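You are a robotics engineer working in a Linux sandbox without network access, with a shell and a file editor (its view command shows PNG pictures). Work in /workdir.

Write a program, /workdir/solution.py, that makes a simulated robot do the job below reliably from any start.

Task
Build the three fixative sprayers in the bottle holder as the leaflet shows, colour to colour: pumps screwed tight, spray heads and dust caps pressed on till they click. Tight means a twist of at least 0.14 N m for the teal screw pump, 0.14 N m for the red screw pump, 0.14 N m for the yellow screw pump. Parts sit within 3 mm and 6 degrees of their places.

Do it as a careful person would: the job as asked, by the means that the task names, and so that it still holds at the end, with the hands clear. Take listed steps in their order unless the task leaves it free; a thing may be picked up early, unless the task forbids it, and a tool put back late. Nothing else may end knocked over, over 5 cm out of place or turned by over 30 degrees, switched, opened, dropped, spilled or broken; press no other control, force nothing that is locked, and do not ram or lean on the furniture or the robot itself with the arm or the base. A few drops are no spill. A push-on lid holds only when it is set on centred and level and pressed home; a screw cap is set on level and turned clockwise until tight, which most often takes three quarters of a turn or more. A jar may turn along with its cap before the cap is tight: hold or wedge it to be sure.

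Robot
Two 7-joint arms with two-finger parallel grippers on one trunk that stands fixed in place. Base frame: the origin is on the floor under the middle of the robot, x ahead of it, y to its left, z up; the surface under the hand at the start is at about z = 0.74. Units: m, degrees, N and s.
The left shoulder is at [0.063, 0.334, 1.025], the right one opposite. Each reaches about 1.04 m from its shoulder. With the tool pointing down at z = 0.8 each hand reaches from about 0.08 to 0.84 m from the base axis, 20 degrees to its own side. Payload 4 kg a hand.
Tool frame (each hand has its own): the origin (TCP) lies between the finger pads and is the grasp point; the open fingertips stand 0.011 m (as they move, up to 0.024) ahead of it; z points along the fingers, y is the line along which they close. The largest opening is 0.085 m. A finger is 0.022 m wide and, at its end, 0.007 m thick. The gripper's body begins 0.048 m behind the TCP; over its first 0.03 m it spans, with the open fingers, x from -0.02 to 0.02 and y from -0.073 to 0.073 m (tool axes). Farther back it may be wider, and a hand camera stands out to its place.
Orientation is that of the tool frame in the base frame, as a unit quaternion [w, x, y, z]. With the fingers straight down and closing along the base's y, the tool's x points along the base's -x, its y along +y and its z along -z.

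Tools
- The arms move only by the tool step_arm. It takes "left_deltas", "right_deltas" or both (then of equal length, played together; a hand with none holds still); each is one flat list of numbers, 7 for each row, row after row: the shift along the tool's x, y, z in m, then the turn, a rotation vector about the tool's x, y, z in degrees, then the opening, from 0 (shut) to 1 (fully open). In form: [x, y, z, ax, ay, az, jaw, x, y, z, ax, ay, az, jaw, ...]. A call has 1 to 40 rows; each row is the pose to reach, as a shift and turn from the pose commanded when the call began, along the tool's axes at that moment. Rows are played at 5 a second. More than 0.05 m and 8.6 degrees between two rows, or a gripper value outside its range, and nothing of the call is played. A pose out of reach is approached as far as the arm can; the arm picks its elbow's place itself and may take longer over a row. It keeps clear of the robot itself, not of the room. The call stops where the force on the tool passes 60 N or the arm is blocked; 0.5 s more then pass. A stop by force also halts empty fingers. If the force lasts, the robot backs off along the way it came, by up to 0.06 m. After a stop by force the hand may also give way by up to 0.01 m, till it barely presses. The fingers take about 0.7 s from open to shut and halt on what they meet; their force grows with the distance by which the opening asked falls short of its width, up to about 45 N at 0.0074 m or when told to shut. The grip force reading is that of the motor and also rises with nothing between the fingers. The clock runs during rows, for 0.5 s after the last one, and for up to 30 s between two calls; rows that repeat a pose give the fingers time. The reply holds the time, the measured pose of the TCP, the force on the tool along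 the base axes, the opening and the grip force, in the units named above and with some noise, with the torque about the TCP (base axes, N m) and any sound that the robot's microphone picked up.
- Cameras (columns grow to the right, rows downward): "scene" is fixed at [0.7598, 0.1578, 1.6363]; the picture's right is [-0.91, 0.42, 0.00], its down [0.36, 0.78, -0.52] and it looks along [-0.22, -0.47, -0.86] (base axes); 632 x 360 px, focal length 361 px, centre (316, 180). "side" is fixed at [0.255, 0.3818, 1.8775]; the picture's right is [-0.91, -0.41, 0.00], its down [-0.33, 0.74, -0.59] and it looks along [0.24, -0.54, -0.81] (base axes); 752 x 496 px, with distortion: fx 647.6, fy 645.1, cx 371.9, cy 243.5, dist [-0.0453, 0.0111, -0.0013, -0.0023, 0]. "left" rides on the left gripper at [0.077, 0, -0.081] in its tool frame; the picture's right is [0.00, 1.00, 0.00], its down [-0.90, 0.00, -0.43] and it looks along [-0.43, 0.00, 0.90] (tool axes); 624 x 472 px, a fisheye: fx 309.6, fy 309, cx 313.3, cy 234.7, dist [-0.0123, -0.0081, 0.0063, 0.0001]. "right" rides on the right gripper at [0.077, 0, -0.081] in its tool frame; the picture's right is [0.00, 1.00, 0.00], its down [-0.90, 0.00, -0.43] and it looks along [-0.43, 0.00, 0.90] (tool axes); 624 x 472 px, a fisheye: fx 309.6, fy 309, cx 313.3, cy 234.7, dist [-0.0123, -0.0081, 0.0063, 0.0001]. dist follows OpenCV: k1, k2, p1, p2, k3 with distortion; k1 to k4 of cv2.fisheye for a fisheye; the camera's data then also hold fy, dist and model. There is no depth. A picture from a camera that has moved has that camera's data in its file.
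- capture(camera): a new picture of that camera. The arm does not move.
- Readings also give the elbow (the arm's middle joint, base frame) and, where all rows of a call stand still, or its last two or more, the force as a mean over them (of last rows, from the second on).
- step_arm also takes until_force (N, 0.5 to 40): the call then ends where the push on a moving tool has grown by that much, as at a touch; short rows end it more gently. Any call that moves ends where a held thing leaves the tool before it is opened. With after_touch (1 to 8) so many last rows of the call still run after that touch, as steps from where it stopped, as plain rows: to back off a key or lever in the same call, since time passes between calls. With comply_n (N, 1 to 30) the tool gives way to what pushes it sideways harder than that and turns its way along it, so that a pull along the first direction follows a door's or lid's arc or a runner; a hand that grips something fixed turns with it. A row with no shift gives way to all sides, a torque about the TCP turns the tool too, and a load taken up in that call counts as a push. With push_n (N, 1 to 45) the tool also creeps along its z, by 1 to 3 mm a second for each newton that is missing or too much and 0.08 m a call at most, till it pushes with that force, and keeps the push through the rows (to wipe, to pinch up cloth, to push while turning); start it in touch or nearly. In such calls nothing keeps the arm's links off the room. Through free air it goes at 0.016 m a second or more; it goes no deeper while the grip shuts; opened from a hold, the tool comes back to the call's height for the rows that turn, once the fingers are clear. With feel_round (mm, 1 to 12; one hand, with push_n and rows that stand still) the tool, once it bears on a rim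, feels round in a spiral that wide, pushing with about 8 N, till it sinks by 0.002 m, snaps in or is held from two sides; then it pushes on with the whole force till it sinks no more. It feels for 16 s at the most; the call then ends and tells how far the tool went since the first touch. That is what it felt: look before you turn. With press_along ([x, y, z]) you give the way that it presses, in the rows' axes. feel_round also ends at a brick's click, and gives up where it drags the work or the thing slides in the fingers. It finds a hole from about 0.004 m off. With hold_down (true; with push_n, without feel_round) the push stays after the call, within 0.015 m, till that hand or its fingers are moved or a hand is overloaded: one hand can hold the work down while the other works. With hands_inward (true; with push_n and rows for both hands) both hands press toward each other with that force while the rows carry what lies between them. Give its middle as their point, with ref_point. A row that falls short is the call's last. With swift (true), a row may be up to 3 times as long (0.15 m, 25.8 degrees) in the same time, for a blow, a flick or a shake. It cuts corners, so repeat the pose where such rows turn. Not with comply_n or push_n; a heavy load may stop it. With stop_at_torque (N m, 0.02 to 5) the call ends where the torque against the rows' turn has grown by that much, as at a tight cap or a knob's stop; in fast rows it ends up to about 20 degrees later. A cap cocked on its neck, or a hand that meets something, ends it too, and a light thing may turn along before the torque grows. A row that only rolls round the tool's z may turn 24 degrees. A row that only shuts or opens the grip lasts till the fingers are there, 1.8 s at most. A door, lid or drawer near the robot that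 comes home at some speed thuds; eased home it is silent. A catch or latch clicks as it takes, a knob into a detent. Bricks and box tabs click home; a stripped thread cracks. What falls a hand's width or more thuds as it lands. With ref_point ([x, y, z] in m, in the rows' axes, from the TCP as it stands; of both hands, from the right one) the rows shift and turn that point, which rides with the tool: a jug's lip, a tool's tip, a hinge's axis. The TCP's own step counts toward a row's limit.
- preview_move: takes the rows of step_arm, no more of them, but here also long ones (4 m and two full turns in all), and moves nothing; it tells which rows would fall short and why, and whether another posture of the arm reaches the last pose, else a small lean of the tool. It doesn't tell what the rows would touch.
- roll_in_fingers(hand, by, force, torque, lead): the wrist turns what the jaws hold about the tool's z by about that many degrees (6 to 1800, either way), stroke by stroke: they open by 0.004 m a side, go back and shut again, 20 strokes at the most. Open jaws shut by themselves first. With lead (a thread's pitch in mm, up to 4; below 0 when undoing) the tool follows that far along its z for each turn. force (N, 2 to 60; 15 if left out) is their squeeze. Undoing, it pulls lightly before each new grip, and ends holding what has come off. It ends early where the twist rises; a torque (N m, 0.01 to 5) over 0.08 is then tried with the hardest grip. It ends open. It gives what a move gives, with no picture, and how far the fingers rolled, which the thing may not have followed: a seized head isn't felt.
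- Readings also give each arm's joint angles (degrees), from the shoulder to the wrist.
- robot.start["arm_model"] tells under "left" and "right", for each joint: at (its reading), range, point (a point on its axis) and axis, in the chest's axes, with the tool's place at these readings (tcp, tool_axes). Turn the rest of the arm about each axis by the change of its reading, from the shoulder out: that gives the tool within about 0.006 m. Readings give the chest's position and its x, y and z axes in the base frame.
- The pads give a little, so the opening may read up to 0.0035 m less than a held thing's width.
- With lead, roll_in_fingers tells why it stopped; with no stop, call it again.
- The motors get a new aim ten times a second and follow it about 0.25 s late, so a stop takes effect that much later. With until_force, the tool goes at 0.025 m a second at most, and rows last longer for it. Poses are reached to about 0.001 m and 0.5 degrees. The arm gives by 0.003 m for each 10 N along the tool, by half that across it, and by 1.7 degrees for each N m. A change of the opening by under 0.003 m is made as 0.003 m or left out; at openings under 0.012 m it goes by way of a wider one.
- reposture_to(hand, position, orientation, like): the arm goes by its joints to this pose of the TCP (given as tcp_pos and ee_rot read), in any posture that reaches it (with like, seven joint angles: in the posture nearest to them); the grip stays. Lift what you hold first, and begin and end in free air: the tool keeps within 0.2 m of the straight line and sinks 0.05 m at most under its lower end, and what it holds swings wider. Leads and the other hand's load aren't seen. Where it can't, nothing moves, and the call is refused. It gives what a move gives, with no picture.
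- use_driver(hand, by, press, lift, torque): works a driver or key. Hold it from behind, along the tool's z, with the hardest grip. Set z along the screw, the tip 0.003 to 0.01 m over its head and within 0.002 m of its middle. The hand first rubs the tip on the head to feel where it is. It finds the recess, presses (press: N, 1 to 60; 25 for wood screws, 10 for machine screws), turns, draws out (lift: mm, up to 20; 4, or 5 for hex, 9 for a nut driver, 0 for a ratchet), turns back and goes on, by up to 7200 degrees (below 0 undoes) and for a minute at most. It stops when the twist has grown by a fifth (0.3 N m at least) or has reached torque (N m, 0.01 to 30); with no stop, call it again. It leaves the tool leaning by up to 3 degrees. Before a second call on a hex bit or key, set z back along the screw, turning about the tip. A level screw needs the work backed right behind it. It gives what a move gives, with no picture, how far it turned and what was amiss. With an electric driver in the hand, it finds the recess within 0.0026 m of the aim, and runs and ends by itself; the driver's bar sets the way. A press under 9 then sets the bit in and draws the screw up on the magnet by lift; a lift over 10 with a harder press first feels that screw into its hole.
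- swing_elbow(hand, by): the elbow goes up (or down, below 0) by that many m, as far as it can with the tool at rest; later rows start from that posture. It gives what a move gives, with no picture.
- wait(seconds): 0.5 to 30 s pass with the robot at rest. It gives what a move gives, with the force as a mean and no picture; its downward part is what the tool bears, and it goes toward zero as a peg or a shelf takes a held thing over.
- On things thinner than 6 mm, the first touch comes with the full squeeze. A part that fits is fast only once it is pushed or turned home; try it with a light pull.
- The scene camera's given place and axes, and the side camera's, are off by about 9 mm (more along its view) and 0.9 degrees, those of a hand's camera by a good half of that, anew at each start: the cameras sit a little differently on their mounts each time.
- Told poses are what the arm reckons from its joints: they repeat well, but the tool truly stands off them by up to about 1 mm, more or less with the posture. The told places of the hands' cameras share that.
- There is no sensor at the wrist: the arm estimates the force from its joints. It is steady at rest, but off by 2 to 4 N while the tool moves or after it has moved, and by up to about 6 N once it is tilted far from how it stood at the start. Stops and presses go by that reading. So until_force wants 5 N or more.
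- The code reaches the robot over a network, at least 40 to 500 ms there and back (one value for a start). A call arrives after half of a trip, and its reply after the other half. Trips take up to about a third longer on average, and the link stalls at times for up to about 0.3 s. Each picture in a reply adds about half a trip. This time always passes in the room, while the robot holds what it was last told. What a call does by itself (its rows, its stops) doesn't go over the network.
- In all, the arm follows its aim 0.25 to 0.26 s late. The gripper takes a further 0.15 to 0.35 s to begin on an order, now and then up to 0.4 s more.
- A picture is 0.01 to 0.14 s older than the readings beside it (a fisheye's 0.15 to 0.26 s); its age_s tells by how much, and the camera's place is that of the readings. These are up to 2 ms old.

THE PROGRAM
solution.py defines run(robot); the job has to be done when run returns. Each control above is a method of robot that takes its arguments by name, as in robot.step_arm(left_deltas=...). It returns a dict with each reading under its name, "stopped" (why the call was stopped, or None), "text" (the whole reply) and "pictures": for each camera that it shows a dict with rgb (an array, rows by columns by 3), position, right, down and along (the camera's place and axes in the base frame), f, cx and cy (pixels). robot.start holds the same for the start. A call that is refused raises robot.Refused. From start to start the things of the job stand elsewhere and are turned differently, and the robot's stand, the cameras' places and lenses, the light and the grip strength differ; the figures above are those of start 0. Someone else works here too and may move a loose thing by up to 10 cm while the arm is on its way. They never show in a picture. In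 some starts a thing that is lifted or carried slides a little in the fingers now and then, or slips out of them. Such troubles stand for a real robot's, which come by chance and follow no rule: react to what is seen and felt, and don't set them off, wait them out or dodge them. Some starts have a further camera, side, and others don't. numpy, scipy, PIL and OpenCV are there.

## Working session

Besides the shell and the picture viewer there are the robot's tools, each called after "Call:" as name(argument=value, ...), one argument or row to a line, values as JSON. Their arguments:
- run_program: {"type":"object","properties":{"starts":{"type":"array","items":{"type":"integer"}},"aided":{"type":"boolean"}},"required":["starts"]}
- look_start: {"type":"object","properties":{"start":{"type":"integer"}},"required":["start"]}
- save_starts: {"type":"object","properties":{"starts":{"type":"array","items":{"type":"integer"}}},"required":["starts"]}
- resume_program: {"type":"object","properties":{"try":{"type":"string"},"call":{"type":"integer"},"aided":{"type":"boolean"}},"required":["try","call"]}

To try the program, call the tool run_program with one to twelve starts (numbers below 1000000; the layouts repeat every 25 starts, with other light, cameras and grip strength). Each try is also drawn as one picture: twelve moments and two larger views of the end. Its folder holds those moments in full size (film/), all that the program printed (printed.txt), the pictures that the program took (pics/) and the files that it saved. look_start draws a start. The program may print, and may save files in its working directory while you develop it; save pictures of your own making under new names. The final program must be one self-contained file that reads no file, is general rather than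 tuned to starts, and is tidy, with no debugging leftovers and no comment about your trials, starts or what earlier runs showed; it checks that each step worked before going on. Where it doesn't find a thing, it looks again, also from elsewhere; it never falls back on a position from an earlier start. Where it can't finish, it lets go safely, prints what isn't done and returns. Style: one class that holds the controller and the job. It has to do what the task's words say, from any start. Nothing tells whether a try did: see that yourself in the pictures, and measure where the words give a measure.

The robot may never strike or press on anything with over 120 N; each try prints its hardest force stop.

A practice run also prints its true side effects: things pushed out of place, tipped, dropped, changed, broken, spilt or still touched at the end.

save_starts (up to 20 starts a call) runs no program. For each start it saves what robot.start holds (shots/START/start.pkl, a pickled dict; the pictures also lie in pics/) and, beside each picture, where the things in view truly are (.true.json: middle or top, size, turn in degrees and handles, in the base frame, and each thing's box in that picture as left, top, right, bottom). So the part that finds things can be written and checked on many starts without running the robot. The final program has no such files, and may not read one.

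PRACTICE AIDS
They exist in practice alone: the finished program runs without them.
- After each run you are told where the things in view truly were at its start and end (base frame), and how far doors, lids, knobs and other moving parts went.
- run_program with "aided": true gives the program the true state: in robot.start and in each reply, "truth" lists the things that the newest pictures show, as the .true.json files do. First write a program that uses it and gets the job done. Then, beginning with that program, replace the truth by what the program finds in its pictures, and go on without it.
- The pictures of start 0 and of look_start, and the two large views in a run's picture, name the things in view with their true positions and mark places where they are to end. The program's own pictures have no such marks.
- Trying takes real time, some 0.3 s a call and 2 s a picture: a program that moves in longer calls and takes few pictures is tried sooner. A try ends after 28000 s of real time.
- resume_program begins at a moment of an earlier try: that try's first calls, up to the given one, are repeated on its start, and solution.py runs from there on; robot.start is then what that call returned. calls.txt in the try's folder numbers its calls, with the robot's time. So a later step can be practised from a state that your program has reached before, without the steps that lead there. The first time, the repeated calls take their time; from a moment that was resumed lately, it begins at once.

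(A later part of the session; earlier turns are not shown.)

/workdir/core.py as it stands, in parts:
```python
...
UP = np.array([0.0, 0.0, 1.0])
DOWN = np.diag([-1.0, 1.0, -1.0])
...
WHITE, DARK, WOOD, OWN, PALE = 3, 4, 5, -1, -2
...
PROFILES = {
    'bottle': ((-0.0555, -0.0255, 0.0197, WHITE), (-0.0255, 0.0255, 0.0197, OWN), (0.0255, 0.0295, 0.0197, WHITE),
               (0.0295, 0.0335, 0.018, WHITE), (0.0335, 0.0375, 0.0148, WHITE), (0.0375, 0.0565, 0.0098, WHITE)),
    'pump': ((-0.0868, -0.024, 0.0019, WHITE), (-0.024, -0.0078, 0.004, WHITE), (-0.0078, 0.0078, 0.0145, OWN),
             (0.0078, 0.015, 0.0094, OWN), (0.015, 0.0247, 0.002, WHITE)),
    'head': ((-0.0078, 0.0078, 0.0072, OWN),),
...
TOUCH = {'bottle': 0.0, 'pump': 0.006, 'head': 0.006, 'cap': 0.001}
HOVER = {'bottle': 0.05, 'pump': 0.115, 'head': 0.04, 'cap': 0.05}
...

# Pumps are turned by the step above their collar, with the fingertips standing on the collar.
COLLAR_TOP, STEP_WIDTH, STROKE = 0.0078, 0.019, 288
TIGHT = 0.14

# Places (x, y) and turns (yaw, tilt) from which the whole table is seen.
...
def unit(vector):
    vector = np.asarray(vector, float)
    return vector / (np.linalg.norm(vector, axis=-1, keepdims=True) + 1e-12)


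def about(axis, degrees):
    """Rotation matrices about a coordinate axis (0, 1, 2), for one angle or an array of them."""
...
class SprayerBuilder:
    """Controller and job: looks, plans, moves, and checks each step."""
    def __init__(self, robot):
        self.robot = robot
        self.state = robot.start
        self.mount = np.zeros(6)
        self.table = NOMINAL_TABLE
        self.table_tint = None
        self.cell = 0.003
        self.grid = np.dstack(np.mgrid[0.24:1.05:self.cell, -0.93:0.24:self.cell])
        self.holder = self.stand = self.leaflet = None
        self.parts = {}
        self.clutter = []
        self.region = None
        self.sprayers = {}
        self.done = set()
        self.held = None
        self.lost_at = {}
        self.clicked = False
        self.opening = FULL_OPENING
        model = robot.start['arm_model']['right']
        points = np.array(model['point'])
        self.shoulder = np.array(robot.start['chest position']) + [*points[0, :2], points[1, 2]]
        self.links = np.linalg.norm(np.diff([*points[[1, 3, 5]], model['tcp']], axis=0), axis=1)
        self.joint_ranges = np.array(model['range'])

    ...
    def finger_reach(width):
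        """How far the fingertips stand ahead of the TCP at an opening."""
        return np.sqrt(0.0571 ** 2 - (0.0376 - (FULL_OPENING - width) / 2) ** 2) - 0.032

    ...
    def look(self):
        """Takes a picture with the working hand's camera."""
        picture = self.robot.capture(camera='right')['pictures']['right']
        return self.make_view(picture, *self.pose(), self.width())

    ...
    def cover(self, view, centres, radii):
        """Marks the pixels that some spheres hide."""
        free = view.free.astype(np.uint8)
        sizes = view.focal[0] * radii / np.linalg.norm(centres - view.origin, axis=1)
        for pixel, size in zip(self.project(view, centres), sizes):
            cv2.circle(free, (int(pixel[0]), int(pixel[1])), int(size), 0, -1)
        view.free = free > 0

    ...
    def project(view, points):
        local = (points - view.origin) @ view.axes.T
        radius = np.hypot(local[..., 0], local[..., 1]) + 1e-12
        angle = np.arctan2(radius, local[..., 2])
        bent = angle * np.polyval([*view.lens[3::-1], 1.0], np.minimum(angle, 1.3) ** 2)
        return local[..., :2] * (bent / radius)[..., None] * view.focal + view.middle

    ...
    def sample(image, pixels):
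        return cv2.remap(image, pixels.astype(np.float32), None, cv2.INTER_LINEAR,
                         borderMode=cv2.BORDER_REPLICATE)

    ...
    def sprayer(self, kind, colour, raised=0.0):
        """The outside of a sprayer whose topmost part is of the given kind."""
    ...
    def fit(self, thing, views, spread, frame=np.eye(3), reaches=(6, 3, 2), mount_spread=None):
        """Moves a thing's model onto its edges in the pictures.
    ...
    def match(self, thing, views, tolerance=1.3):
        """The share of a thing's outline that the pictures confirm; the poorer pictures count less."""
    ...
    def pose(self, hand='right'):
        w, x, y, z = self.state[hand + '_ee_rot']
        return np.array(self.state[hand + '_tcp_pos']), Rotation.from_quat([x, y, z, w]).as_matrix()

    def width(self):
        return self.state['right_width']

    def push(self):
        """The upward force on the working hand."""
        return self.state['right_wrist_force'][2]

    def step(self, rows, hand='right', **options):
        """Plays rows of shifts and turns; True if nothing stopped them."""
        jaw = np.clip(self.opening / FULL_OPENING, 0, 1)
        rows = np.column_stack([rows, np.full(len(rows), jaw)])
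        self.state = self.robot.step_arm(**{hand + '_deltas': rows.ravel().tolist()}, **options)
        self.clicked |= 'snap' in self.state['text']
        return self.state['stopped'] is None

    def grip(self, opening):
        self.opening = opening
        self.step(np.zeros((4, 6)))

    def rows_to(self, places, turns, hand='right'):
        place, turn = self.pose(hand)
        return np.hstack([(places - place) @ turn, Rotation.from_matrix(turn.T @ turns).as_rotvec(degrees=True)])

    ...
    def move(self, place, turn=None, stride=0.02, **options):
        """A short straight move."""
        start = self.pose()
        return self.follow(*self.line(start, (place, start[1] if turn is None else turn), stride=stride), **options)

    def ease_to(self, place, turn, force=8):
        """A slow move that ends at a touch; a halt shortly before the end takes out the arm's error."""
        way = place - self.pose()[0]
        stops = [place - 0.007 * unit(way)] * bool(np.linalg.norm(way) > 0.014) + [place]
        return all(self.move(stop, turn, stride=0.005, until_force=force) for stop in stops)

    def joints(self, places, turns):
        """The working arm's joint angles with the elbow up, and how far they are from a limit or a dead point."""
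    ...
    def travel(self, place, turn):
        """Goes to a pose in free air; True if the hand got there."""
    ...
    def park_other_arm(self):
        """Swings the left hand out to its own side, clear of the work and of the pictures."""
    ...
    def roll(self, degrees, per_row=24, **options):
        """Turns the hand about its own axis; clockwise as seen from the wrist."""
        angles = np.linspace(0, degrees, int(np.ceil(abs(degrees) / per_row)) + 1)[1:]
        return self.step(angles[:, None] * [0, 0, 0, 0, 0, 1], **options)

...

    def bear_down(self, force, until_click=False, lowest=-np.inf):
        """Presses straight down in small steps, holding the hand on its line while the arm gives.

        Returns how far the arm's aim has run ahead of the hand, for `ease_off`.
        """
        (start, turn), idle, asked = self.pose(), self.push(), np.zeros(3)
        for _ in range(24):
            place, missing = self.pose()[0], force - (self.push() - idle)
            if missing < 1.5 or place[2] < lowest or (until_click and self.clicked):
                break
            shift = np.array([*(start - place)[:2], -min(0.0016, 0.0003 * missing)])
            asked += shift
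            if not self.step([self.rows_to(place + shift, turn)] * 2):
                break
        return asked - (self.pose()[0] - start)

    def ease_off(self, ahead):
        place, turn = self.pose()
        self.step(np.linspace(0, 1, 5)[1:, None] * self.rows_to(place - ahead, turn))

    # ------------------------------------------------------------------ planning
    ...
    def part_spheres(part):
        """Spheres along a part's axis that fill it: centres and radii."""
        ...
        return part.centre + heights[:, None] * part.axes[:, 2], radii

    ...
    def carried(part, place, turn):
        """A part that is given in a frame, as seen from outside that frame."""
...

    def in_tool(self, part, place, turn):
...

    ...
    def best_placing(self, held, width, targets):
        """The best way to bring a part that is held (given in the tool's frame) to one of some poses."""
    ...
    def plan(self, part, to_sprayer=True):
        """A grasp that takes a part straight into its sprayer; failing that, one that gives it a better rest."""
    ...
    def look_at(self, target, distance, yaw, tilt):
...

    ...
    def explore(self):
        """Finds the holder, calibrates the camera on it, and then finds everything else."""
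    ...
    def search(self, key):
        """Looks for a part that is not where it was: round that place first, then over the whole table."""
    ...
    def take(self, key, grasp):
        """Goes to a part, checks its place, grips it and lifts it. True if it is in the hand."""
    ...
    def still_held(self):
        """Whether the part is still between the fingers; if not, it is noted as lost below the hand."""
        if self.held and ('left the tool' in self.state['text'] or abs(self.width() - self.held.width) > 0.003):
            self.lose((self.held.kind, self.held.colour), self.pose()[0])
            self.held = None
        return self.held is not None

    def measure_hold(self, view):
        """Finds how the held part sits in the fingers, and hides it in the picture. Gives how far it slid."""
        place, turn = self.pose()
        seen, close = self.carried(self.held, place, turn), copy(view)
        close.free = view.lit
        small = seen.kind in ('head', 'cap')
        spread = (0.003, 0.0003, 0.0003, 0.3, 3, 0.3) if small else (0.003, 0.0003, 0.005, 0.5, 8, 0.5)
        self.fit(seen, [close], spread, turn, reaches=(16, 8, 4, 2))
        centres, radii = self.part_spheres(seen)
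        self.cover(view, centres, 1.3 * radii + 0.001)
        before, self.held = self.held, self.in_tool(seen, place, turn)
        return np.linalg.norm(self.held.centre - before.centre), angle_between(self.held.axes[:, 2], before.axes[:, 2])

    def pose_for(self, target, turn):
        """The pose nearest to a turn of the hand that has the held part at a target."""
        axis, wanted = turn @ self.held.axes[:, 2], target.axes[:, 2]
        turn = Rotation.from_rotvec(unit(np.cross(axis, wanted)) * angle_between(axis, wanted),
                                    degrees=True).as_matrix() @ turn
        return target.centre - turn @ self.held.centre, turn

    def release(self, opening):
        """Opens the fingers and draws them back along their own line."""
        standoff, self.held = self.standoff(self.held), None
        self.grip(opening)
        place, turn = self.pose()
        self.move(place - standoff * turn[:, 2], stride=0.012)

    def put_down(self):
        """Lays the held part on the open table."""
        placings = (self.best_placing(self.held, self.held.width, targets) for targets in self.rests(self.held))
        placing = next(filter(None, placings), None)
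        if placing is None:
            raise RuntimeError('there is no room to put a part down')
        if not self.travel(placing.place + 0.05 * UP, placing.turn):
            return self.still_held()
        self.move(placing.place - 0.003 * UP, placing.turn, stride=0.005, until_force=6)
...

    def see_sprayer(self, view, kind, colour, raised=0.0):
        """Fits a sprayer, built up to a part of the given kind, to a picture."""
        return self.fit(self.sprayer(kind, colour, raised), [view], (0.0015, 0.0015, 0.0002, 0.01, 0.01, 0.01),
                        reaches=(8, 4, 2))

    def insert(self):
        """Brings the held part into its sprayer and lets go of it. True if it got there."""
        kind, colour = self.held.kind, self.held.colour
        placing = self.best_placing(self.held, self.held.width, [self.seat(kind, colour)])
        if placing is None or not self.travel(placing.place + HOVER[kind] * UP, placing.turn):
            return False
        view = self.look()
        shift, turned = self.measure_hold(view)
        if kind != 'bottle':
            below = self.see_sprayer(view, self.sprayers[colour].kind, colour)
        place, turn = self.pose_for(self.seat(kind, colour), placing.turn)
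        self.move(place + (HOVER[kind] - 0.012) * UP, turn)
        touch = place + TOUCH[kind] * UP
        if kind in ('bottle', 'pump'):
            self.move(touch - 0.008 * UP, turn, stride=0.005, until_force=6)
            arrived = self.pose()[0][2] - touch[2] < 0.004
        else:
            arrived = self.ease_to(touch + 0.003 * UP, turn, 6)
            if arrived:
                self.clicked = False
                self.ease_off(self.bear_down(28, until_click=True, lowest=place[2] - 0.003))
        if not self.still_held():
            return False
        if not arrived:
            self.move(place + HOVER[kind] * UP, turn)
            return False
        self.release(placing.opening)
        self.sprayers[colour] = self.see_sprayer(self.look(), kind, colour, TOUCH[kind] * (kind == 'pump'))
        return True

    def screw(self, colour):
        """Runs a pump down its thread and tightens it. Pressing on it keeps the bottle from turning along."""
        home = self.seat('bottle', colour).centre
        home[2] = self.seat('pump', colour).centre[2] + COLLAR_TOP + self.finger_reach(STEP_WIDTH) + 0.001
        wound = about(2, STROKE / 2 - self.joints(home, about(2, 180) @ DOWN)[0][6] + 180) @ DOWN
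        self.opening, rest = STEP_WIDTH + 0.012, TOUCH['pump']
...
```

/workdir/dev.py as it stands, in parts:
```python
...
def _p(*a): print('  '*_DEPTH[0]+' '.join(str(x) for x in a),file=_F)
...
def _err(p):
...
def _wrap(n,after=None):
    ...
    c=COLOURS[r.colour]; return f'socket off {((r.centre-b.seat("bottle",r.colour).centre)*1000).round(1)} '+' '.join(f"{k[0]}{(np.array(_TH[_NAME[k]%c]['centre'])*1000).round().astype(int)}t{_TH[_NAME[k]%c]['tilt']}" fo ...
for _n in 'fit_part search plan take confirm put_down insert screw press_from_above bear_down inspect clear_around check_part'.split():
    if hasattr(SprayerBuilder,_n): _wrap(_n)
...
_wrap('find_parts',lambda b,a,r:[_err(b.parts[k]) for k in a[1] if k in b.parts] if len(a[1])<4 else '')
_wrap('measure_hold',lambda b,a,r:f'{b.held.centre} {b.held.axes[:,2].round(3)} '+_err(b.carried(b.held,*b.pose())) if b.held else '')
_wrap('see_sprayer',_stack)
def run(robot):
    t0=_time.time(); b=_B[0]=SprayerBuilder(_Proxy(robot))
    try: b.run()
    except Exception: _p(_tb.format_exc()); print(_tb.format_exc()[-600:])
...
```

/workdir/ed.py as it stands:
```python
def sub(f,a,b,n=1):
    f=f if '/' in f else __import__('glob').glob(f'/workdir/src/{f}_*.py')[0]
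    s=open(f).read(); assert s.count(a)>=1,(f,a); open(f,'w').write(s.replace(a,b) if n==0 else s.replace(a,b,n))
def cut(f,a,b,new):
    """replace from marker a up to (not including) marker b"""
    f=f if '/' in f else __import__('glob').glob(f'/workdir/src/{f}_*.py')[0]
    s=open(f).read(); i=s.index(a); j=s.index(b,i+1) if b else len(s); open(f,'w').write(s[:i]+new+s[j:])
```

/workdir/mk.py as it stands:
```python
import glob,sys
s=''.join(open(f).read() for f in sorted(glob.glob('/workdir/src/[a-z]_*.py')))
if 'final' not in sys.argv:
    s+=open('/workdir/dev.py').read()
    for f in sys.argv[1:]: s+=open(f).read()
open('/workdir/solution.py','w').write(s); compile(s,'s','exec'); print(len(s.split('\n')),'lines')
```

```bash
cd /workdir && cat > e2.py <<'EOF'
from ed import *
cut('e','    def bear_down(',None,'''    def bear_down(self, force, until_click=False, lowest=-np.inf):
        """Presses straight down in steps, holding the hand on its line while the arm gives."""
        (start, turn), idle, asked = self.pose(), self.push(), np.zeros(3)
        for _ in range(24):
            place, missing = self.pose()[0], force - (self.push() - idle)
            if missing < 1.5 or place[2] < lowest or (until_click and self.clicked):
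                break
            ahead, down = asked - (place - start), min(0.002 if until_click else 0.004, 0.0006 * missing)
            shift = np.array([*(start - place + down * ahead / max(-ahead[2], 0.004))[:2], -down])
            asked += shift
            if not self.step([self.rows_to(place + shift, turn)] * 2):
                break
        self.strain = SimpleNamespace(ahead=asked - (self.pose()[0] - start), idle=idle, force=self.push() - idle)

    def ease_off(self):
        """Takes back the push of `bear_down`, as far as it is still there."""
        (place, turn), strain = self.pose(), self.strain
        if self.push() - strain.idle > max(3.0, 0.4 * strain.force):
            self.step(np.linspace(0, 1, 5)[1:, None] * self.rows_to(place - strain.ahead, turn))
''')
sub('b',"        self.lost_at = {}\n","        self.lost_at = {}\n        self.misses = []\n        self.strain = None\n")
cut('g','    def measure_hold(','    def pose_for(','''    def measure_hold(self, view):
        """Checks how the held part sits in the fingers, and hides it in the picture. False if that is unsure."""
        place, turn = self.pose()
        seen, close = self.carried(self.held, place, turn), copy(view)
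        close.free = view.lit
        seen.profile = [(*piece[:3], PALE if piece[3] == WHITE else OWN) for piece in seen.profile]
        self.fit(seen, [close], SLIDES[seen.kind], turn, reaches=(14, 8, 4, 2))
        if seen.kind == 'pump':
            self.aim_tube(seen, close, turn[:, 1])
        centres, radii = self.part_spheres(seen)
        self.cover(view, centres, 1.3 * radii + 0.001)
        seen = self.in_tool(seen, place, turn)
        shift = np.linalg.norm(seen.centre - self.held.centre)
        if seen.match < 0.4 or (seen.kind in ('head', 'cap') and shift > 0.003):
            return False
        self.held.centre, self.held.axes = seen.centre, seen.axes
        return True

    def aim_tube(self, pump, view, pivot):
        """Swings a held pump's model about its collar till the tube ends where the picture shows it to."""
        swings = np.linspace(20, -20, 161)
        axes = Rotation.from_rotvec(swings[:, None] * pivot, degrees=True).apply(pump.axes[:, 2])
        end, _, radius, _ = pump.profile[0]
        beyond = np.cross(pivot, axes)
        tips = pump.centre + end * axes + radius * beyond * np.sign(beyond[80] @ (pump.centre - view.origin))
        pixels = self.project(view, tips + np.array([0, -1.7, 1.7])[:, None, None] * radius * pivot)
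        outward = np.argsort(np.linalg.norm(pixels[0] - self.project(view, pump.centre), axis=1))
        middle, *sides = self.sample(np.log(view.rgb + 8), pixels[:, outward])
        unlike_tube = np.linalg.norm(middle - np.median(middle[:40], axis=0), axis=1)
        unlike_sides = np.linalg.norm(middle - [*sides, np.mean(sides, axis=0)], axis=-1).min(axis=0)
        cost = np.cumsum(np.minimum(unlike_tube, 0.4) - np.minimum(unlike_sides, 0.4)) + 0.05 * np.abs(swings[outward])
        swing = swings[outward[cost.argmin()]]
        pump.axes = Rotation.from_rotvec((swing - np.clip(swing, -2, 2)) * pivot, degrees=True).as_matrix() @ pump.axes

''')
sub('a',"# Pumps are turned by","""# How far a held part may be off: shifts along and turns about the tool's axes.
SLIDES = {'bottle': (0.003, 0.001, 0.005, 0.5, 8, 0.5), 'pump': (0.002, 0.001, 0.0003, 0.3, 0.1, 0.3),
          'head': (0.002, 0.0015, 0.0001, 0.1, 0.1, 0.1), 'cap': (0.002, 0.0015, 0.0001, 0.1, 0.1, 0.1)}

# Pumps are turned by""")
cut('g','    def see_sprayer(',None,'''    def see_sprayer(self, view, kind, colour, raised=0.0):
        """Fits a sprayer, built up to a part of the given kind, to a picture."""
        return self.fit(self.sprayer(kind, colour, raised), [view], (0.0015, 0.0015, 0.0002, 0.01, 0.01, 0.01),
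                        reaches=(8, 4, 2))

    def lower_in(self, place, turn):
        """Lowers a bottle or a pump onto its seat. Where it meets the rim, it tries again a little aside."""
        ahead = unit(np.cross(turn[:, 1], UP))
        for along, across in ((0, 0), (1, 0), (-1, 0), (0, 1), (0, -1), (1.8, 0), (-1.8, 0)):
            aim = place + 0.002 * (along * ahead + across * turn[:, 1]) * [1, 1, 0]
            if along or across:
                self.move(np.array([*aim[:2], self.pose()[0][2] + 0.004]), turn)
            self.move(aim - 0.008 * UP, turn, stride=0.005, until_force=6)
            short = self.pose()[0][2] - place[2]
            if not self.still_held() or not 0.0035 < short < 0.026:
                break
        return self.still_held() and abs(short) < 0.0035

    def press_on(self, place, turn, kind):
        """Presses a head or a cap on, as hard as the fingers can hold it. False if it is stopped above the sprayer."""
        self.clicked = False
        if not self.ease_to(place + 0.003 * UP, turn, 6):
            return False
        self.bear_down(28, until_click=True, lowest=place[2] - TOUCH[kind] - 0.003)
        self.ease_off()
        return self.still_held()

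    def insert(self):
        """Brings the held part into its sprayer and lets go of it there. True if it got there."""
        kind, colour = self.held.kind, self.held.colour
        placing = self.best_placing(self.held, self.held.width, [self.seat(kind, colour)])
        if placing is None or not self.travel(placing.place + HOVER[kind] * UP, placing.turn):
            return False
        view = self.look()
        if not self.measure_hold(view):
            return False
        if kind != 'bottle':
            below = self.see_sprayer(view, self.sprayers[colour].kind, colour)
            if below.match > 0.4:
                self.sprayers[colour] = below
        place, turn = self.pose_for(self.seat(kind, colour, TOUCH[kind]), placing.turn)
        above = place + (HOVER[kind] - 0.018) * UP
        self.move(above, turn)
        if not (self.lower_in(place, turn) if kind in ('bottle', 'pump') else self.press_on(place, turn, kind)):
            self.move(above + 0.015 * UP, turn, stride=0.01)
            return False
        self.release(placing.opening)
        self.sprayers[colour] = self.see_sprayer(self.look(), kind, colour, TOUCH[kind] * (kind == 'pump'))
        return True

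    def stroke(self, force):
        """Turns the gripped pump by one stroke while pressing on it. Gives the twist that it took."""
        idle, twists = [self.twist()], []
        self.bear_down(force)
        pieces, per_row = (6, 8) if force > 20 else (2, 24)
        for _ in range(pieces):
            if not self.roll(STROKE / pieces, per_row, push_n=force, stop_at_torque=MOST_TWIST):
                twists = [MOST_TWIST] if 'torque' in self.state['stopped'] else [0.0]
                break
            twists.append(self.twist())
        self.ease_off()
        return np.mean(twists[-4:])

    def screw(self, colour):
        """Runs a pump down its thread and tightens it. Pressing on it keeps the bottle from turning along."""
        home = self.seat('bottle', colour).centre
        home[2] = self.seat('pump', colour).centre[2] + COLLAR_TOP + self.finger_reach(STEP_WIDTH) + 0.001
        wound = about(2, STROKE / 2 - self.joints(home, about(2, 180) @ DOWN)[0][6] + 180) @ DOWN
        self.opening, rest, idle, hard, tight = STEP_WIDTH + 0.016, TOUCH['pump'], [], False, False
        if not self.travel(home + 0.04 * UP, wound):
            return False
        for count in range(9):
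            self.ease_to(home + rest * UP, wound)
            self.grip(STEP_WIDTH - 0.008)
            if abs(self.width() - STEP_WIDTH) > 0.003:
                break
            idle.append(self.twist())
            top, gripped = self.pose()
            twist = self.stroke(40 if hard else 12)
            sunk = top[2] - self.pose()[0][2]
            rest = max(0.0, rest - sunk)
            self.grip(STEP_WIDTH + 0.016)
            idle.append(self.twist())
            tight = hard and twist - np.mean(idle) > 1.3 * TIGHT and self.pose()[0][2] < home[2] + 0.002
            if tight:
                break
            hard |= count >= 4 or (count >= 2 and sunk < 0.001)
            self.move(home + (rest + 0.005) * UP)
            self.unwind(wound)
            idle.append(self.twist())
        self.grip(STEP_WIDTH + 0.016)
        self.move(home + 0.05 * UP)
        return tight

    def unwind(self, wound):
        """Rolls the open hand back, against the clock, to a turn."""
        change = wound.T @ self.pose()[1]
        angle = (np.degrees(np.arctan2(change[1, 0], change[0, 0])) + 20) % 360 - 20
        self.roll(-angle / 2)
        self.roll(-angle / 2)

    def press_from_above(self, kind, colour):
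        """Presses a head or a cap home with the shut fingertips. True if it clicked."""
        seat = self.seat(kind, colour)
        home = seat.centre + (seat.profile[-1][1] + self.finger_reach(0.0)) * UP
        turn, self.opening, self.clicked = about(2, 180) @ DOWN, 0.0, False
        if self.travel(home + 0.04 * UP, turn):
            self.move(home + (TOUCH[kind] + 0.004) * UP, turn, stride=0.005, until_force=6)
            self.bear_down(48, until_click=True, lowest=home[2] - 0.004)
            self.ease_off()
            self.move(home + 0.04 * UP, turn)
        return self.clicked

    def fit_part(self, key):
        """One try at getting a part into its sprayer. True when it is there and fast."""
        kind, colour = key
        if colour not in self.sprayers or self.sprayers[colour].kind != kind:
            if key not in self.parts and not self.search(key):
                return False
            grasp = self.plan(self.parts[key])
            if grasp is None or not self.take(key, grasp):
                return False
            if not (grasp.direct and self.insert()):
                if self.still_held():
                    self.put_down()
                return False
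        if kind == 'pump':
            return self.screw(colour)
        return kind == 'bottle' or self.clicked or self.press_from_above(kind, colour)

    def build(self):
        self.park_other_arm()
        self.explore()
        for kind in PROFILES:
            for colour in range(3):
                for _ in range(6):
                    if self.fit_part((kind, colour)):
                        self.done.add((kind, colour))
                        break
                else:
                    raise RuntimeError(f'{kind} {colour}')

    def run(self):
        try:
            self.build()
        except (RuntimeError, self.robot.Refused) as error:
            print('Stopped:', error)
        self.travel(self.shoulder + [0.42, 0.0, 0.03], about(2, 180) @ DOWN)
''')
sub('g',"        idle, twists = [self.twist()], []\n","        twists = []\n")
sub('g',"top, gripped = self.pose()\n","top = self.pose()[0]\n")
sub('e',"    def step(self, rows",'''    def twist(self):
        """The torque on the working hand about the vertical."""
        return self.state['right_torque'][2]

    def step(self, rows''')
sub('a',"TIGHT = 0.14\n","TIGHT, MOST_TWIST = 0.14, 0.55\n")
sub('/workdir/dev.py',"bear_down inspect","bear_down stroke lower_in press_on inspect")
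sub('/workdir/dev.py',"_wrap('measure_hold',lambda b,a,r:f'{b.held.centre} {b.held.axes[:,2].round(3)} '+_err(b.carried(b.held,*b.pose())) if b.held else '')",
"""_wrap('measure_hold',lambda b,a,r:f'{b.held.centre} {b.held.axes[:,2].round(3)} '+_err(b.carried(b.held,*b.pose())) if b.held else '')
_mh0=SprayerBuilder.measure_hold
def _mh1(self,view):
    h=self.held; _p('EXPECT',h.centre,h.axes[:,2].round(3),_err(self.carried(h,*self.pose()))); return _mh0(self,view)
SprayerBuilder.measure_hold=_mh1""")
EOF
python3 e2.py && cat > x_side.py <<'EOF'

_fp=SprayerBuilder.fit_part
def _fp2(self,key):
    r=_fp(self,key)
    if r and key[1]==1:
        _p('SIDE',key)
        top=self.seat('head',key[1]).centre
        for yaw,tilt in ((300,35),(60,30)):
            self.look_at(top,0.2,yaw,tilt)
    return r
SprayerBuilder.fit_part=_fp2
EOF
python3 mk.py x_side.py; grep -h "stopped in" runs/020*/dev.txt | grep -i torq | head -3; grep -h -i "torque" runs/020_start0/calls.txt | head -5 | cut -c1-300
```

```text
1363 lines
    #276 step 16 {'push_n': 40, 'stop_at_torque': 0.4} 598.6 [0.6504, -0.2908, 0.887] F [-2.8, -2.0, 3.6] Tz 0.09 w 0.0196 q [-10, 50, -31, 65, 24, 71, 122] stopped in row 3 (right hand): the torque grew by the amount asked; the com 
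    #151 step 16 {'push_n': 40, 'stop_at_torque': 0.4} 331.6 [0.5994, -0.2038, 0.8869] F [-1.5, -1.6, 2.5] Tz 0.06 w 0.0197 q [1, 44, -23, 76, 18, 65, 92] stopped in row 8 (right hand): the torque grew by the amount asked; the com 
    #268 step 16 {'push_n': 40, 'stop_at_torque': 0.4} 523.5 [0.5996, -0.2898, 0.8856] F [-2.8, -0.3, 3.2] Tz 0.03 w 0.0197 q [-1, 40, -8, 80, 6, 61, 77] stopped in row 11 (right hand): the torque grew by the amount asked; the co 
```

Call:
run_program(
  starts=[5,0,12,13],
  aided=true,
)

```text
start 5: the program ran to its end; ended at 1066 s after 576 calls; force stops 0; side effects: none; picture: runs/021_start5/film.png
truly, at the start (base frame, m): small teal bottle middle [0.478, -0.013, 0.796], turned 173.0 degrees; small red bottle middle [0.722, -0.101, 0.796], turned -159.0 degrees; small yellow bottle middle [0.46, -0.201, 0.796], turned 19.0 degrees; teal screw pump middle [0.695, -0.375, 0.753], turned -68.0 degrees; teal spray head middle [0.631, 0.017, 0.748], turned 174.0 degrees; teal dust cap middle [0.651, -0.645, 0.754], turned -60.0 degrees; red screw pump middle [0.477, -0.306, 0.753], turned 11.0 degrees; red spray head middle [0.663, -0.163, 0.748], turned -63.0 degrees; red dust cap middle [0.711, -0.233, 0.754], turned -129.0 degrees; yellow screw pump middle [0.702, -0.438, 0.753], turned -129.0 degrees; yellow spray head middle [0.587, 0.051, 0.748], turned -117.0 degrees; yellow dust cap middle [0.741, -0.298, 0.754], turned 175.0 degrees; pump stand middle [0.63, -0.558, 0.786], turned 0.0 degrees; red hand rest stick middle [0.634, 0.121, 0.758], turned 0.0 degrees; dust trough middle [0.634, 0.178, 0.763], turned 0.0 degrees; grey batten rest middle [0.634, 0.21, 0.749], turned -90.0 degrees
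truly, at the end (base frame, m): small teal bottle middle [0.599, -0.205, 0.804], turned 161.0 degrees; small red bottle middle [0.599, -0.29, 0.804], turned -69.0 degrees; small yellow bottle middle [0.599, -0.375, 0.804], turned 72.0 degrees; teal screw pump middle [0.599, -0.205, 0.823], turned 161.0 degrees; teal spray head middle [0.599, -0.205, 0.88], turned 160.0 degrees; teal dust cap middle [0.599, -0.205, 0.878], turned 8.0 degrees; red screw pump middle [0.599, -0.29, 0.823], turned 8.0 degrees; red spray head middle [0.599, -0.29, 0.881], turned -69.0 degrees; red dust cap middle [0.599, -0.29, 0.878], turned -136.0 degrees; yellow screw pump middle [0.599, -0.375, 0.823], turned -22.0 degrees; yellow spray head middle [0.599, -0.375, 0.88], turned -158.0 degrees; yellow dust cap middle [0.599, -0.375, 0.878], turned 144.0 degrees; ledge rail middle [0.634, 0.295, 0.766], turned 0.0 degrees; pump stand middle [0.63, -0.558, 0.786], turned 0.0 degrees; easel base middle [0.609, 0.5, 0.755], turned -90.0 degrees; top rail middle [0.634, 0.238, 0.759], turned 0.0 degrees
calls 576 pics 59 clock 1066.3 real 937 done 12

start 0: the program ran to its end; ended at 1187 s after 579 calls; force stops 0; side effects: none; picture: runs/021_start0/film.png
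truly, at the start (base frame, m): small teal bottle middle [0.733, -0.167, 0.796], turned 60.0 degrees; small red bottle middle [0.72, -0.058, 0.796], turned 0.0 degrees; small yellow bottle middle [0.551, -0.26, 0.796], turned -91.0 degrees; teal screw pump middle [0.585, -0.201, 0.753], turned -3.0 degrees; teal spray head middle [0.598, 0.07, 0.748], turned -73.0 degrees; teal dust cap middle [0.578, -0.132, 0.754], turned -114.0 degrees; red screw pump middle [0.661, -0.477, 0.753], turned -100.0 degrees; red spray head middle [0.369, -0.151, 0.748], turned 92.0 degrees; red dust cap middle [0.504, -0.542, 0.754], turned 178.0 degrees; yellow screw pump middle [0.555, -0.684, 0.753], turned 41.0 degrees; yellow spray head middle [0.73, -0.221, 0.748], turned -149.0 degrees; yellow dust cap middle [0.453, -0.301, 0.754], turned -2.0 degrees; red hand rest stick middle [0.684, 0.121, 0.758], turned 0.0 degrees; dust trough middle [0.684, 0.178, 0.763], turned 0.0 degrees; pump stand middle [0.682, -0.564, 0.786], turned 2.0 degrees; grey batten rest middle [0.685, 0.21, 0.749], turned -90.0 degrees
truly, at the end (base frame, m): small teal bottle middle [0.649, -0.205, 0.804], turned 146.0 degrees; small red bottle middle [0.649, -0.289, 0.804], turned -3.0 degrees; small yellow bottle middle [0.65, -0.374, 0.804], turned -123.0 degrees; teal screw pump middle [0.649, -0.205, 0.823], turned -81.0 degrees; teal spray head middle [0.649, -0.205, 0.88], turned -140.0 degrees; teal dust cap middle [0.649, -0.205, 0.878], turned -98.0 degrees; red screw pump middle [0.649, -0.289, 0.823], turned 129.0 degrees; red spray head middle [0.649, -0.29, 0.88], turned 128.0 degrees; red dust cap middle [0.649, -0.289, 0.878], turned -159.0 degrees; yellow screw pump middle [0.65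, -0.374, 0.823], turned -60.0 degrees; yellow spray head middle [0.65, -0.374, 0.88], turned -179.0 degrees; yellow dust cap middle [0.65, -0.374, 0.878], turned -10.0 degrees; pump stand middle [0.682, -0.564, 0.786], turned 2.0 degrees; ledge rail middle [0.684, 0.295, 0.766], turned 0.0 degrees; easel base middle [0.66, 0.5, 0.755], turned -90.0 degrees; top rail middle [0.684, 0.238, 0.759], turned 0.0 degrees
calls 579 pics 58 clock 1186.4 real 989 done 12

start 12: the program ran to its end; ended at 1048 s after 544 calls; force stops 0; side effects: none; picture: runs/021_start12/film.png
truly, at the start (base frame, m): small teal bottle middle [0.493, -0.087, 0.796], turned -94.0 degrees; small red bottle middle [0.616, -0.048, 0.796], turned -122.0 degrees; small yellow bottle middle [0.818, 0.038, 0.796], turned 107.0 degrees; teal screw pump middle [0.64, -0.595, 0.753], turned 71.0 degrees; teal spray head middle [0.426, -0.3, 0.748], turned 61.0 degrees; teal dust cap middle [0.652, -0.385, 0.754], turned 81.0 degrees; red screw pump middle [0.742, -0.31, 0.757], turned -150.0 degrees; red spray head middle [0.684, -0.237, 0.748], turned 42.0 degrees; red dust cap middle [0.743, -0.405, 0.754], turned -169.0 degrees; yellow screw pump middle [0.515, -0.588, 0.753], turned 59.0 degrees; yellow spray head middle [0.614, -0.111, 0.748], turned 31.0 degrees; yellow dust cap middle [0.475, -0.424, 0.754], turned 59.0 degrees; pump stand middle [0.614, -0.529, 0.786], turned 20.0 degrees; red hand rest stick middle [0.634, 0.121, 0.758], turned 0.0 degrees
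truly, at the end (base frame, m): small teal bottle middle [0.599, -0.205, 0.804], turned -28.0 degrees; small red bottle middle [0.599, -0.29, 0.804], turned -118.0 degrees; small yellow bottle middle [0.599, -0.374, 0.804], turned 61.0 degrees; teal screw pump middle [0.599, -0.205, 0.823], turned -128.0 degrees; teal spray head middle [0.599, -0.205, 0.88], turned 44.0 degrees; teal dust cap middle [0.599, -0.205, 0.878], turned 20.0 degrees; red screw pump middle [0.599, -0.29, 0.823], turned 132.0 degrees; red spray head middle [0.599, -0.29, 0.881], turned 56.0 degrees; red dust cap middle [0.599, -0.29, 0.878], turned -162.0 degrees; yellow screw pump middle [0.599, -0.374, 0.823], turned 178.0 degrees; yellow spray head middle [0.599, -0.374, 0.88], turned -29.0 degrees; yellow dust cap middle [0.599, -0.374, 0.878], turned 75.0 degrees; pump stand middle [0.614, -0.529, 0.786], turned 20.0 degrees; ledge rail middle [0.634, 0.295, 0.766], turned 0.0 degrees; easel base middle [0.61, 0.5, 0.755], turned -90.0 degrees; top rail middle [0.634, 0.238, 0.759], turned 0.0 degrees
calls 544 pics 65 clock 1048.4 real 874 done 12

start 13: the program ran to its end; ended at 1281 s after 683 calls; force stops 0; side effects: none; picture: runs/021_start13/film.png
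truly, at the start (base frame, m): small teal bottle middle [0.521, -0.179, 0.796], turned -158.0 degrees; small red bottle middle [0.545, -0.249, 0.796], turned -39.0 degrees; small yellow bottle middle [0.498, -0.321, 0.796], turned -77.0 degrees; teal screw pump middle [0.788, -0.556, 0.753], turned -58.0 degrees; teal spray head middle [0.545, -0.019, 0.748], turned -126.0 degrees; teal dust cap middle [0.746, -0.247, 0.754], turned -178.0 degrees; red screw pump middle [0.544, -0.587, 0.753], turned -166.0 degrees; red spray head middle [0.734, -0.114, 0.748], turned 42.0 degrees; red dust cap middle [0.572, -0.332, 0.754], turned -159.0 degrees; yellow screw pump middle [0.529, -0.468, 0.753], turned -113.0 degrees; yellow spray head middle [0.685, -0.035, 0.748], turned 53.0 degrees; yellow dust cap middle [0.778, -0.294, 0.754], turned -27.0 degrees; pump stand middle [0.68, -0.608, 0.786], turned 0.0 degrees; red hand rest stick middle [0.684, 0.071, 0.758], turned 0.0 degrees
truly, at the end (base frame, m): small teal bottle middle [0.649, -0.255, 0.804], turned -141.0 degrees; small red bottle middle [0.649, -0.339, 0.804], turned 8.0 degrees; small yellow bottle middle [0.649, -0.425, 0.804], turned -101.0 degrees; teal screw pump middle [0.649, -0.255, 0.823], turned -177.0 degrees; teal spray head middle [0.649, -0.255, 0.88], turned -157.0 degrees; teal dust cap middle [0.649, -0.255, 0.878], turned 159.0 degrees; red screw pump middle [0.649, -0.339, 0.823], turned -125.0 degrees; red spray head middle [0.649, -0.339, 0.88], turned 24.0 degrees; red dust cap middle [0.649, -0.339, 0.878], turned -167.0 degrees; yellow screw pump middle [0.649, -0.425, 0.823], turned 78.0 degrees; yellow spray head middle [0.649, -0.425, 0.88], turned 10.0 degrees; yellow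 dust cap middle [0.649, -0.425, 0.878], turned -42.0 degrees; easel base middle [0.66, 0.45, 0.755], turned -90.0 degrees; ledge rail middle [0.684, 0.245, 0.766], turned 0.0 degrees; pump stand middle [0.68, -0.608, 0.786], turned 0.0 degrees
calls 683 pics 80 clock 1281.2 real 1083 done 12
```

View /workdir/runs/021_start13/film.png

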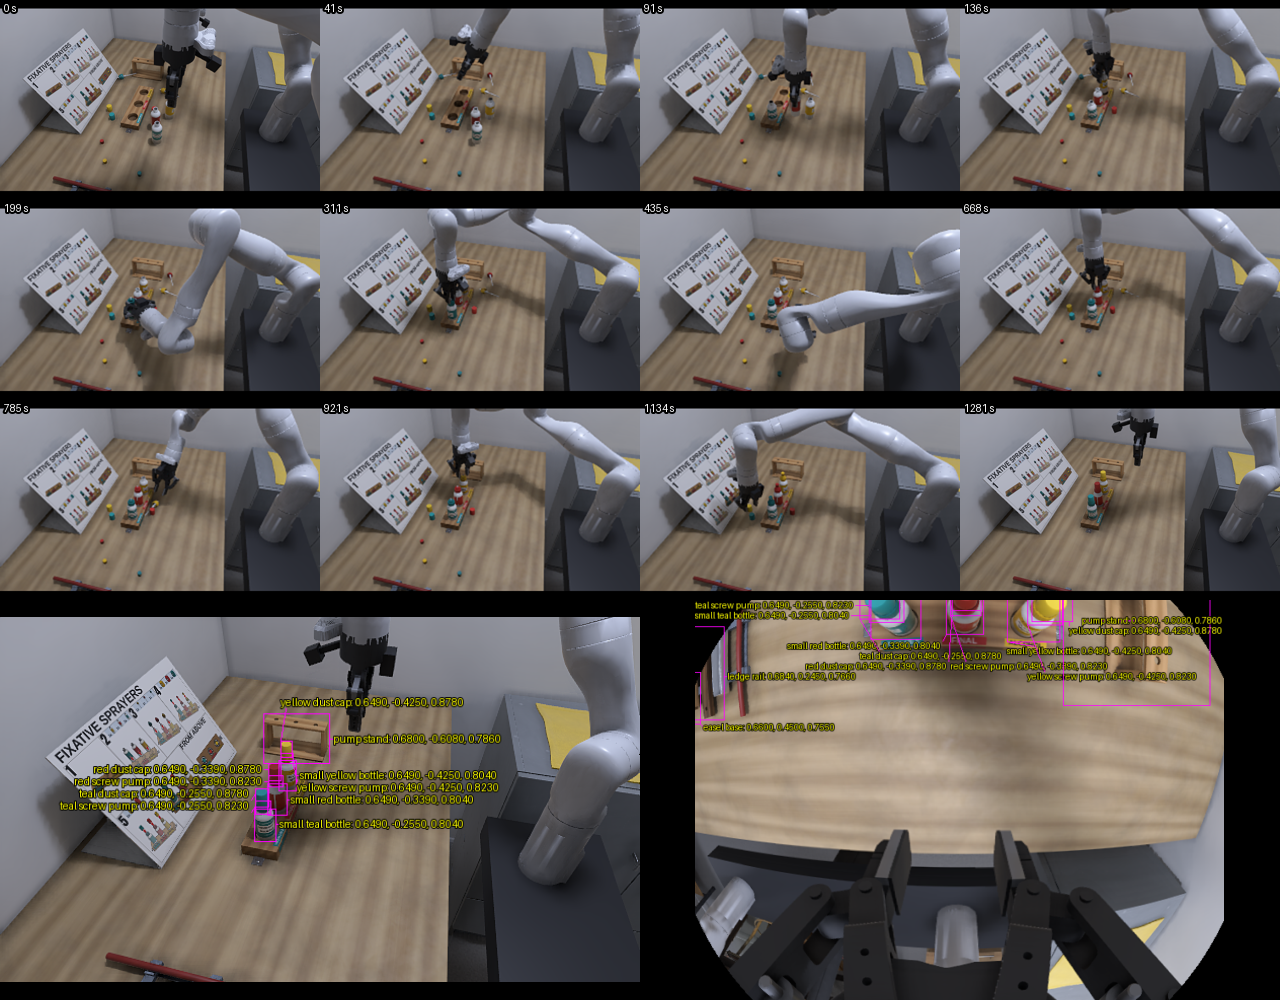

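```bash
cd /workdir && cat > sm.py <<'EOF'
"""sm.py RUN : compact event summary"""
import sys,glob,re
for d in sorted(glob.glob(f'runs/{sys.argv[1]}*'),key=lambda d:int(d.split('start')[1])):
    out=[];cur=''
    for l in open(d+'/dev.txt'):
        s=l.strip()
        m=re.match(r'#(\d+)',s)
        if m: n=m.group(1)
        if s.startswith('>fit_part'):
            k=eval(s[10:]); cur=f'{k[0][0]}{k[1]}@{n}:'; out.append(cur)
        elif not out: continue
        elif s.startswith('<plan'): out[-1]+=' NOPLAN' if 'None' in s[:12] else ('' if s.endswith('True') else ' reloc')+(' gap'+re.search(r'gap (\S+)',s).group(1) if float(re.search(r'gap (\S+)',s).group(1))<0.005 else '')
        elif s.startswith('<confirm None'): out[-1]+=' GONE'
        elif s.startswith('<take False'): out[-1]+=' take!'
        elif s.startswith('<search'): out[-1]+=' search'+s[8]
        elif s.startswith('<measure_hold False'): out[-1]+=' HOLD?'
        elif s.startswith('<lower_in False'): out[-1]+=' LOWER!'
        elif s.startswith('<press_on False'): out[-1]+=' PRESS!'
        elif s.startswith('<insert False'): out[-1]+=' ins!'
        elif s.startswith('<stroke'): out[-1]+=' %.2f'%float(re.sub(r'[^-\d.]','',s[8:].replace('np.float64',''))[:6]) if hard else '.'
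        elif s.startswith('>stroke'): hard='40' in s
        elif s.startswith('<screw False'): out[-1]+=' SCREW!'
        elif s.startswith('<press_from'): out[-1]+=' above'+s.split()[1][0]
        elif s.startswith(('<inspect','<clear','<check')) : out[-1]+=' '+s[1:30]
        elif 'left the tool' in s or 'held thing' in s: out[-1]+=' SLIP#'+n
        elif m and ' repo ' in s: out[-1]+=' repo'
        elif m and 'snap' in s: out[-1]+=' snap'
        elif m and re.search('thud|crack',s): out[-1]+=' '+re.search('thud|crack',s).group(0)+'#'+n
        elif s.startswith('Traceback'): out[-1]+=' CRASH'
    print(d.split('/')[-1],' | '.join(out))
EOF
python3 sm.py 021
```

```text
021_start0 b0@27: | b1@41: | b2@60: | p0@74: reloc | p0@85:..... 0.33 | p1@179:.... 0.24 | p2@266:.... 0.39 | h0@346: snap aboveT | h1@396: snap aboveT | h2@448: snap aboveT | c0@498: snap | c1@523: snap | c2@552: snap
021_start5 b0@27: | b1@41: | b2@60: | p0@74: reloc | p0@85:.... 0.13 | p1@170:..... 0.22 | p2@277: reloc | p2@288:.... 0.00 0.09 | h0@391: snap | h1@418: snap | h2@447: snap aboveT | c0@496: snap | c1@520: snap | c2@550: snap
021_start12 b0@27: | b1@41: | b2@60: | p0@74: reloc | p0@85:..... 0.28 | p1@175:.... 0.32 | p2@262:... 0.30 | h0@335: snap aboveT | h1@382: take! | h1@389: searchT HOLD? ins! | h1@410: snap | h2@440: snap | c0@466: gap0.003 snap | c1@489: snap | c2@519: snap
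021_start13 b0@27: | b1@41: | b2@60: | p0@74: reloc | p0@85:.... 0.25 | p1@167: reloc | p1@178: SLIP#187 ins! | p1@187: searchT reloc gap0.003 repo | p1@211: LOWER! ins! | p1@230:..... 0.33 | p2@330: LOWER! ins! SLIP#355 | p2@355: repo searchT gap0.001.... 0.27 | h0@451: snap | h1@482: snap aboveT | h2@534: snap aboveT | c0@586: take! | c0@593: searchT snap | c1@626: take! | c1@628: snap | c2@658: snap
```

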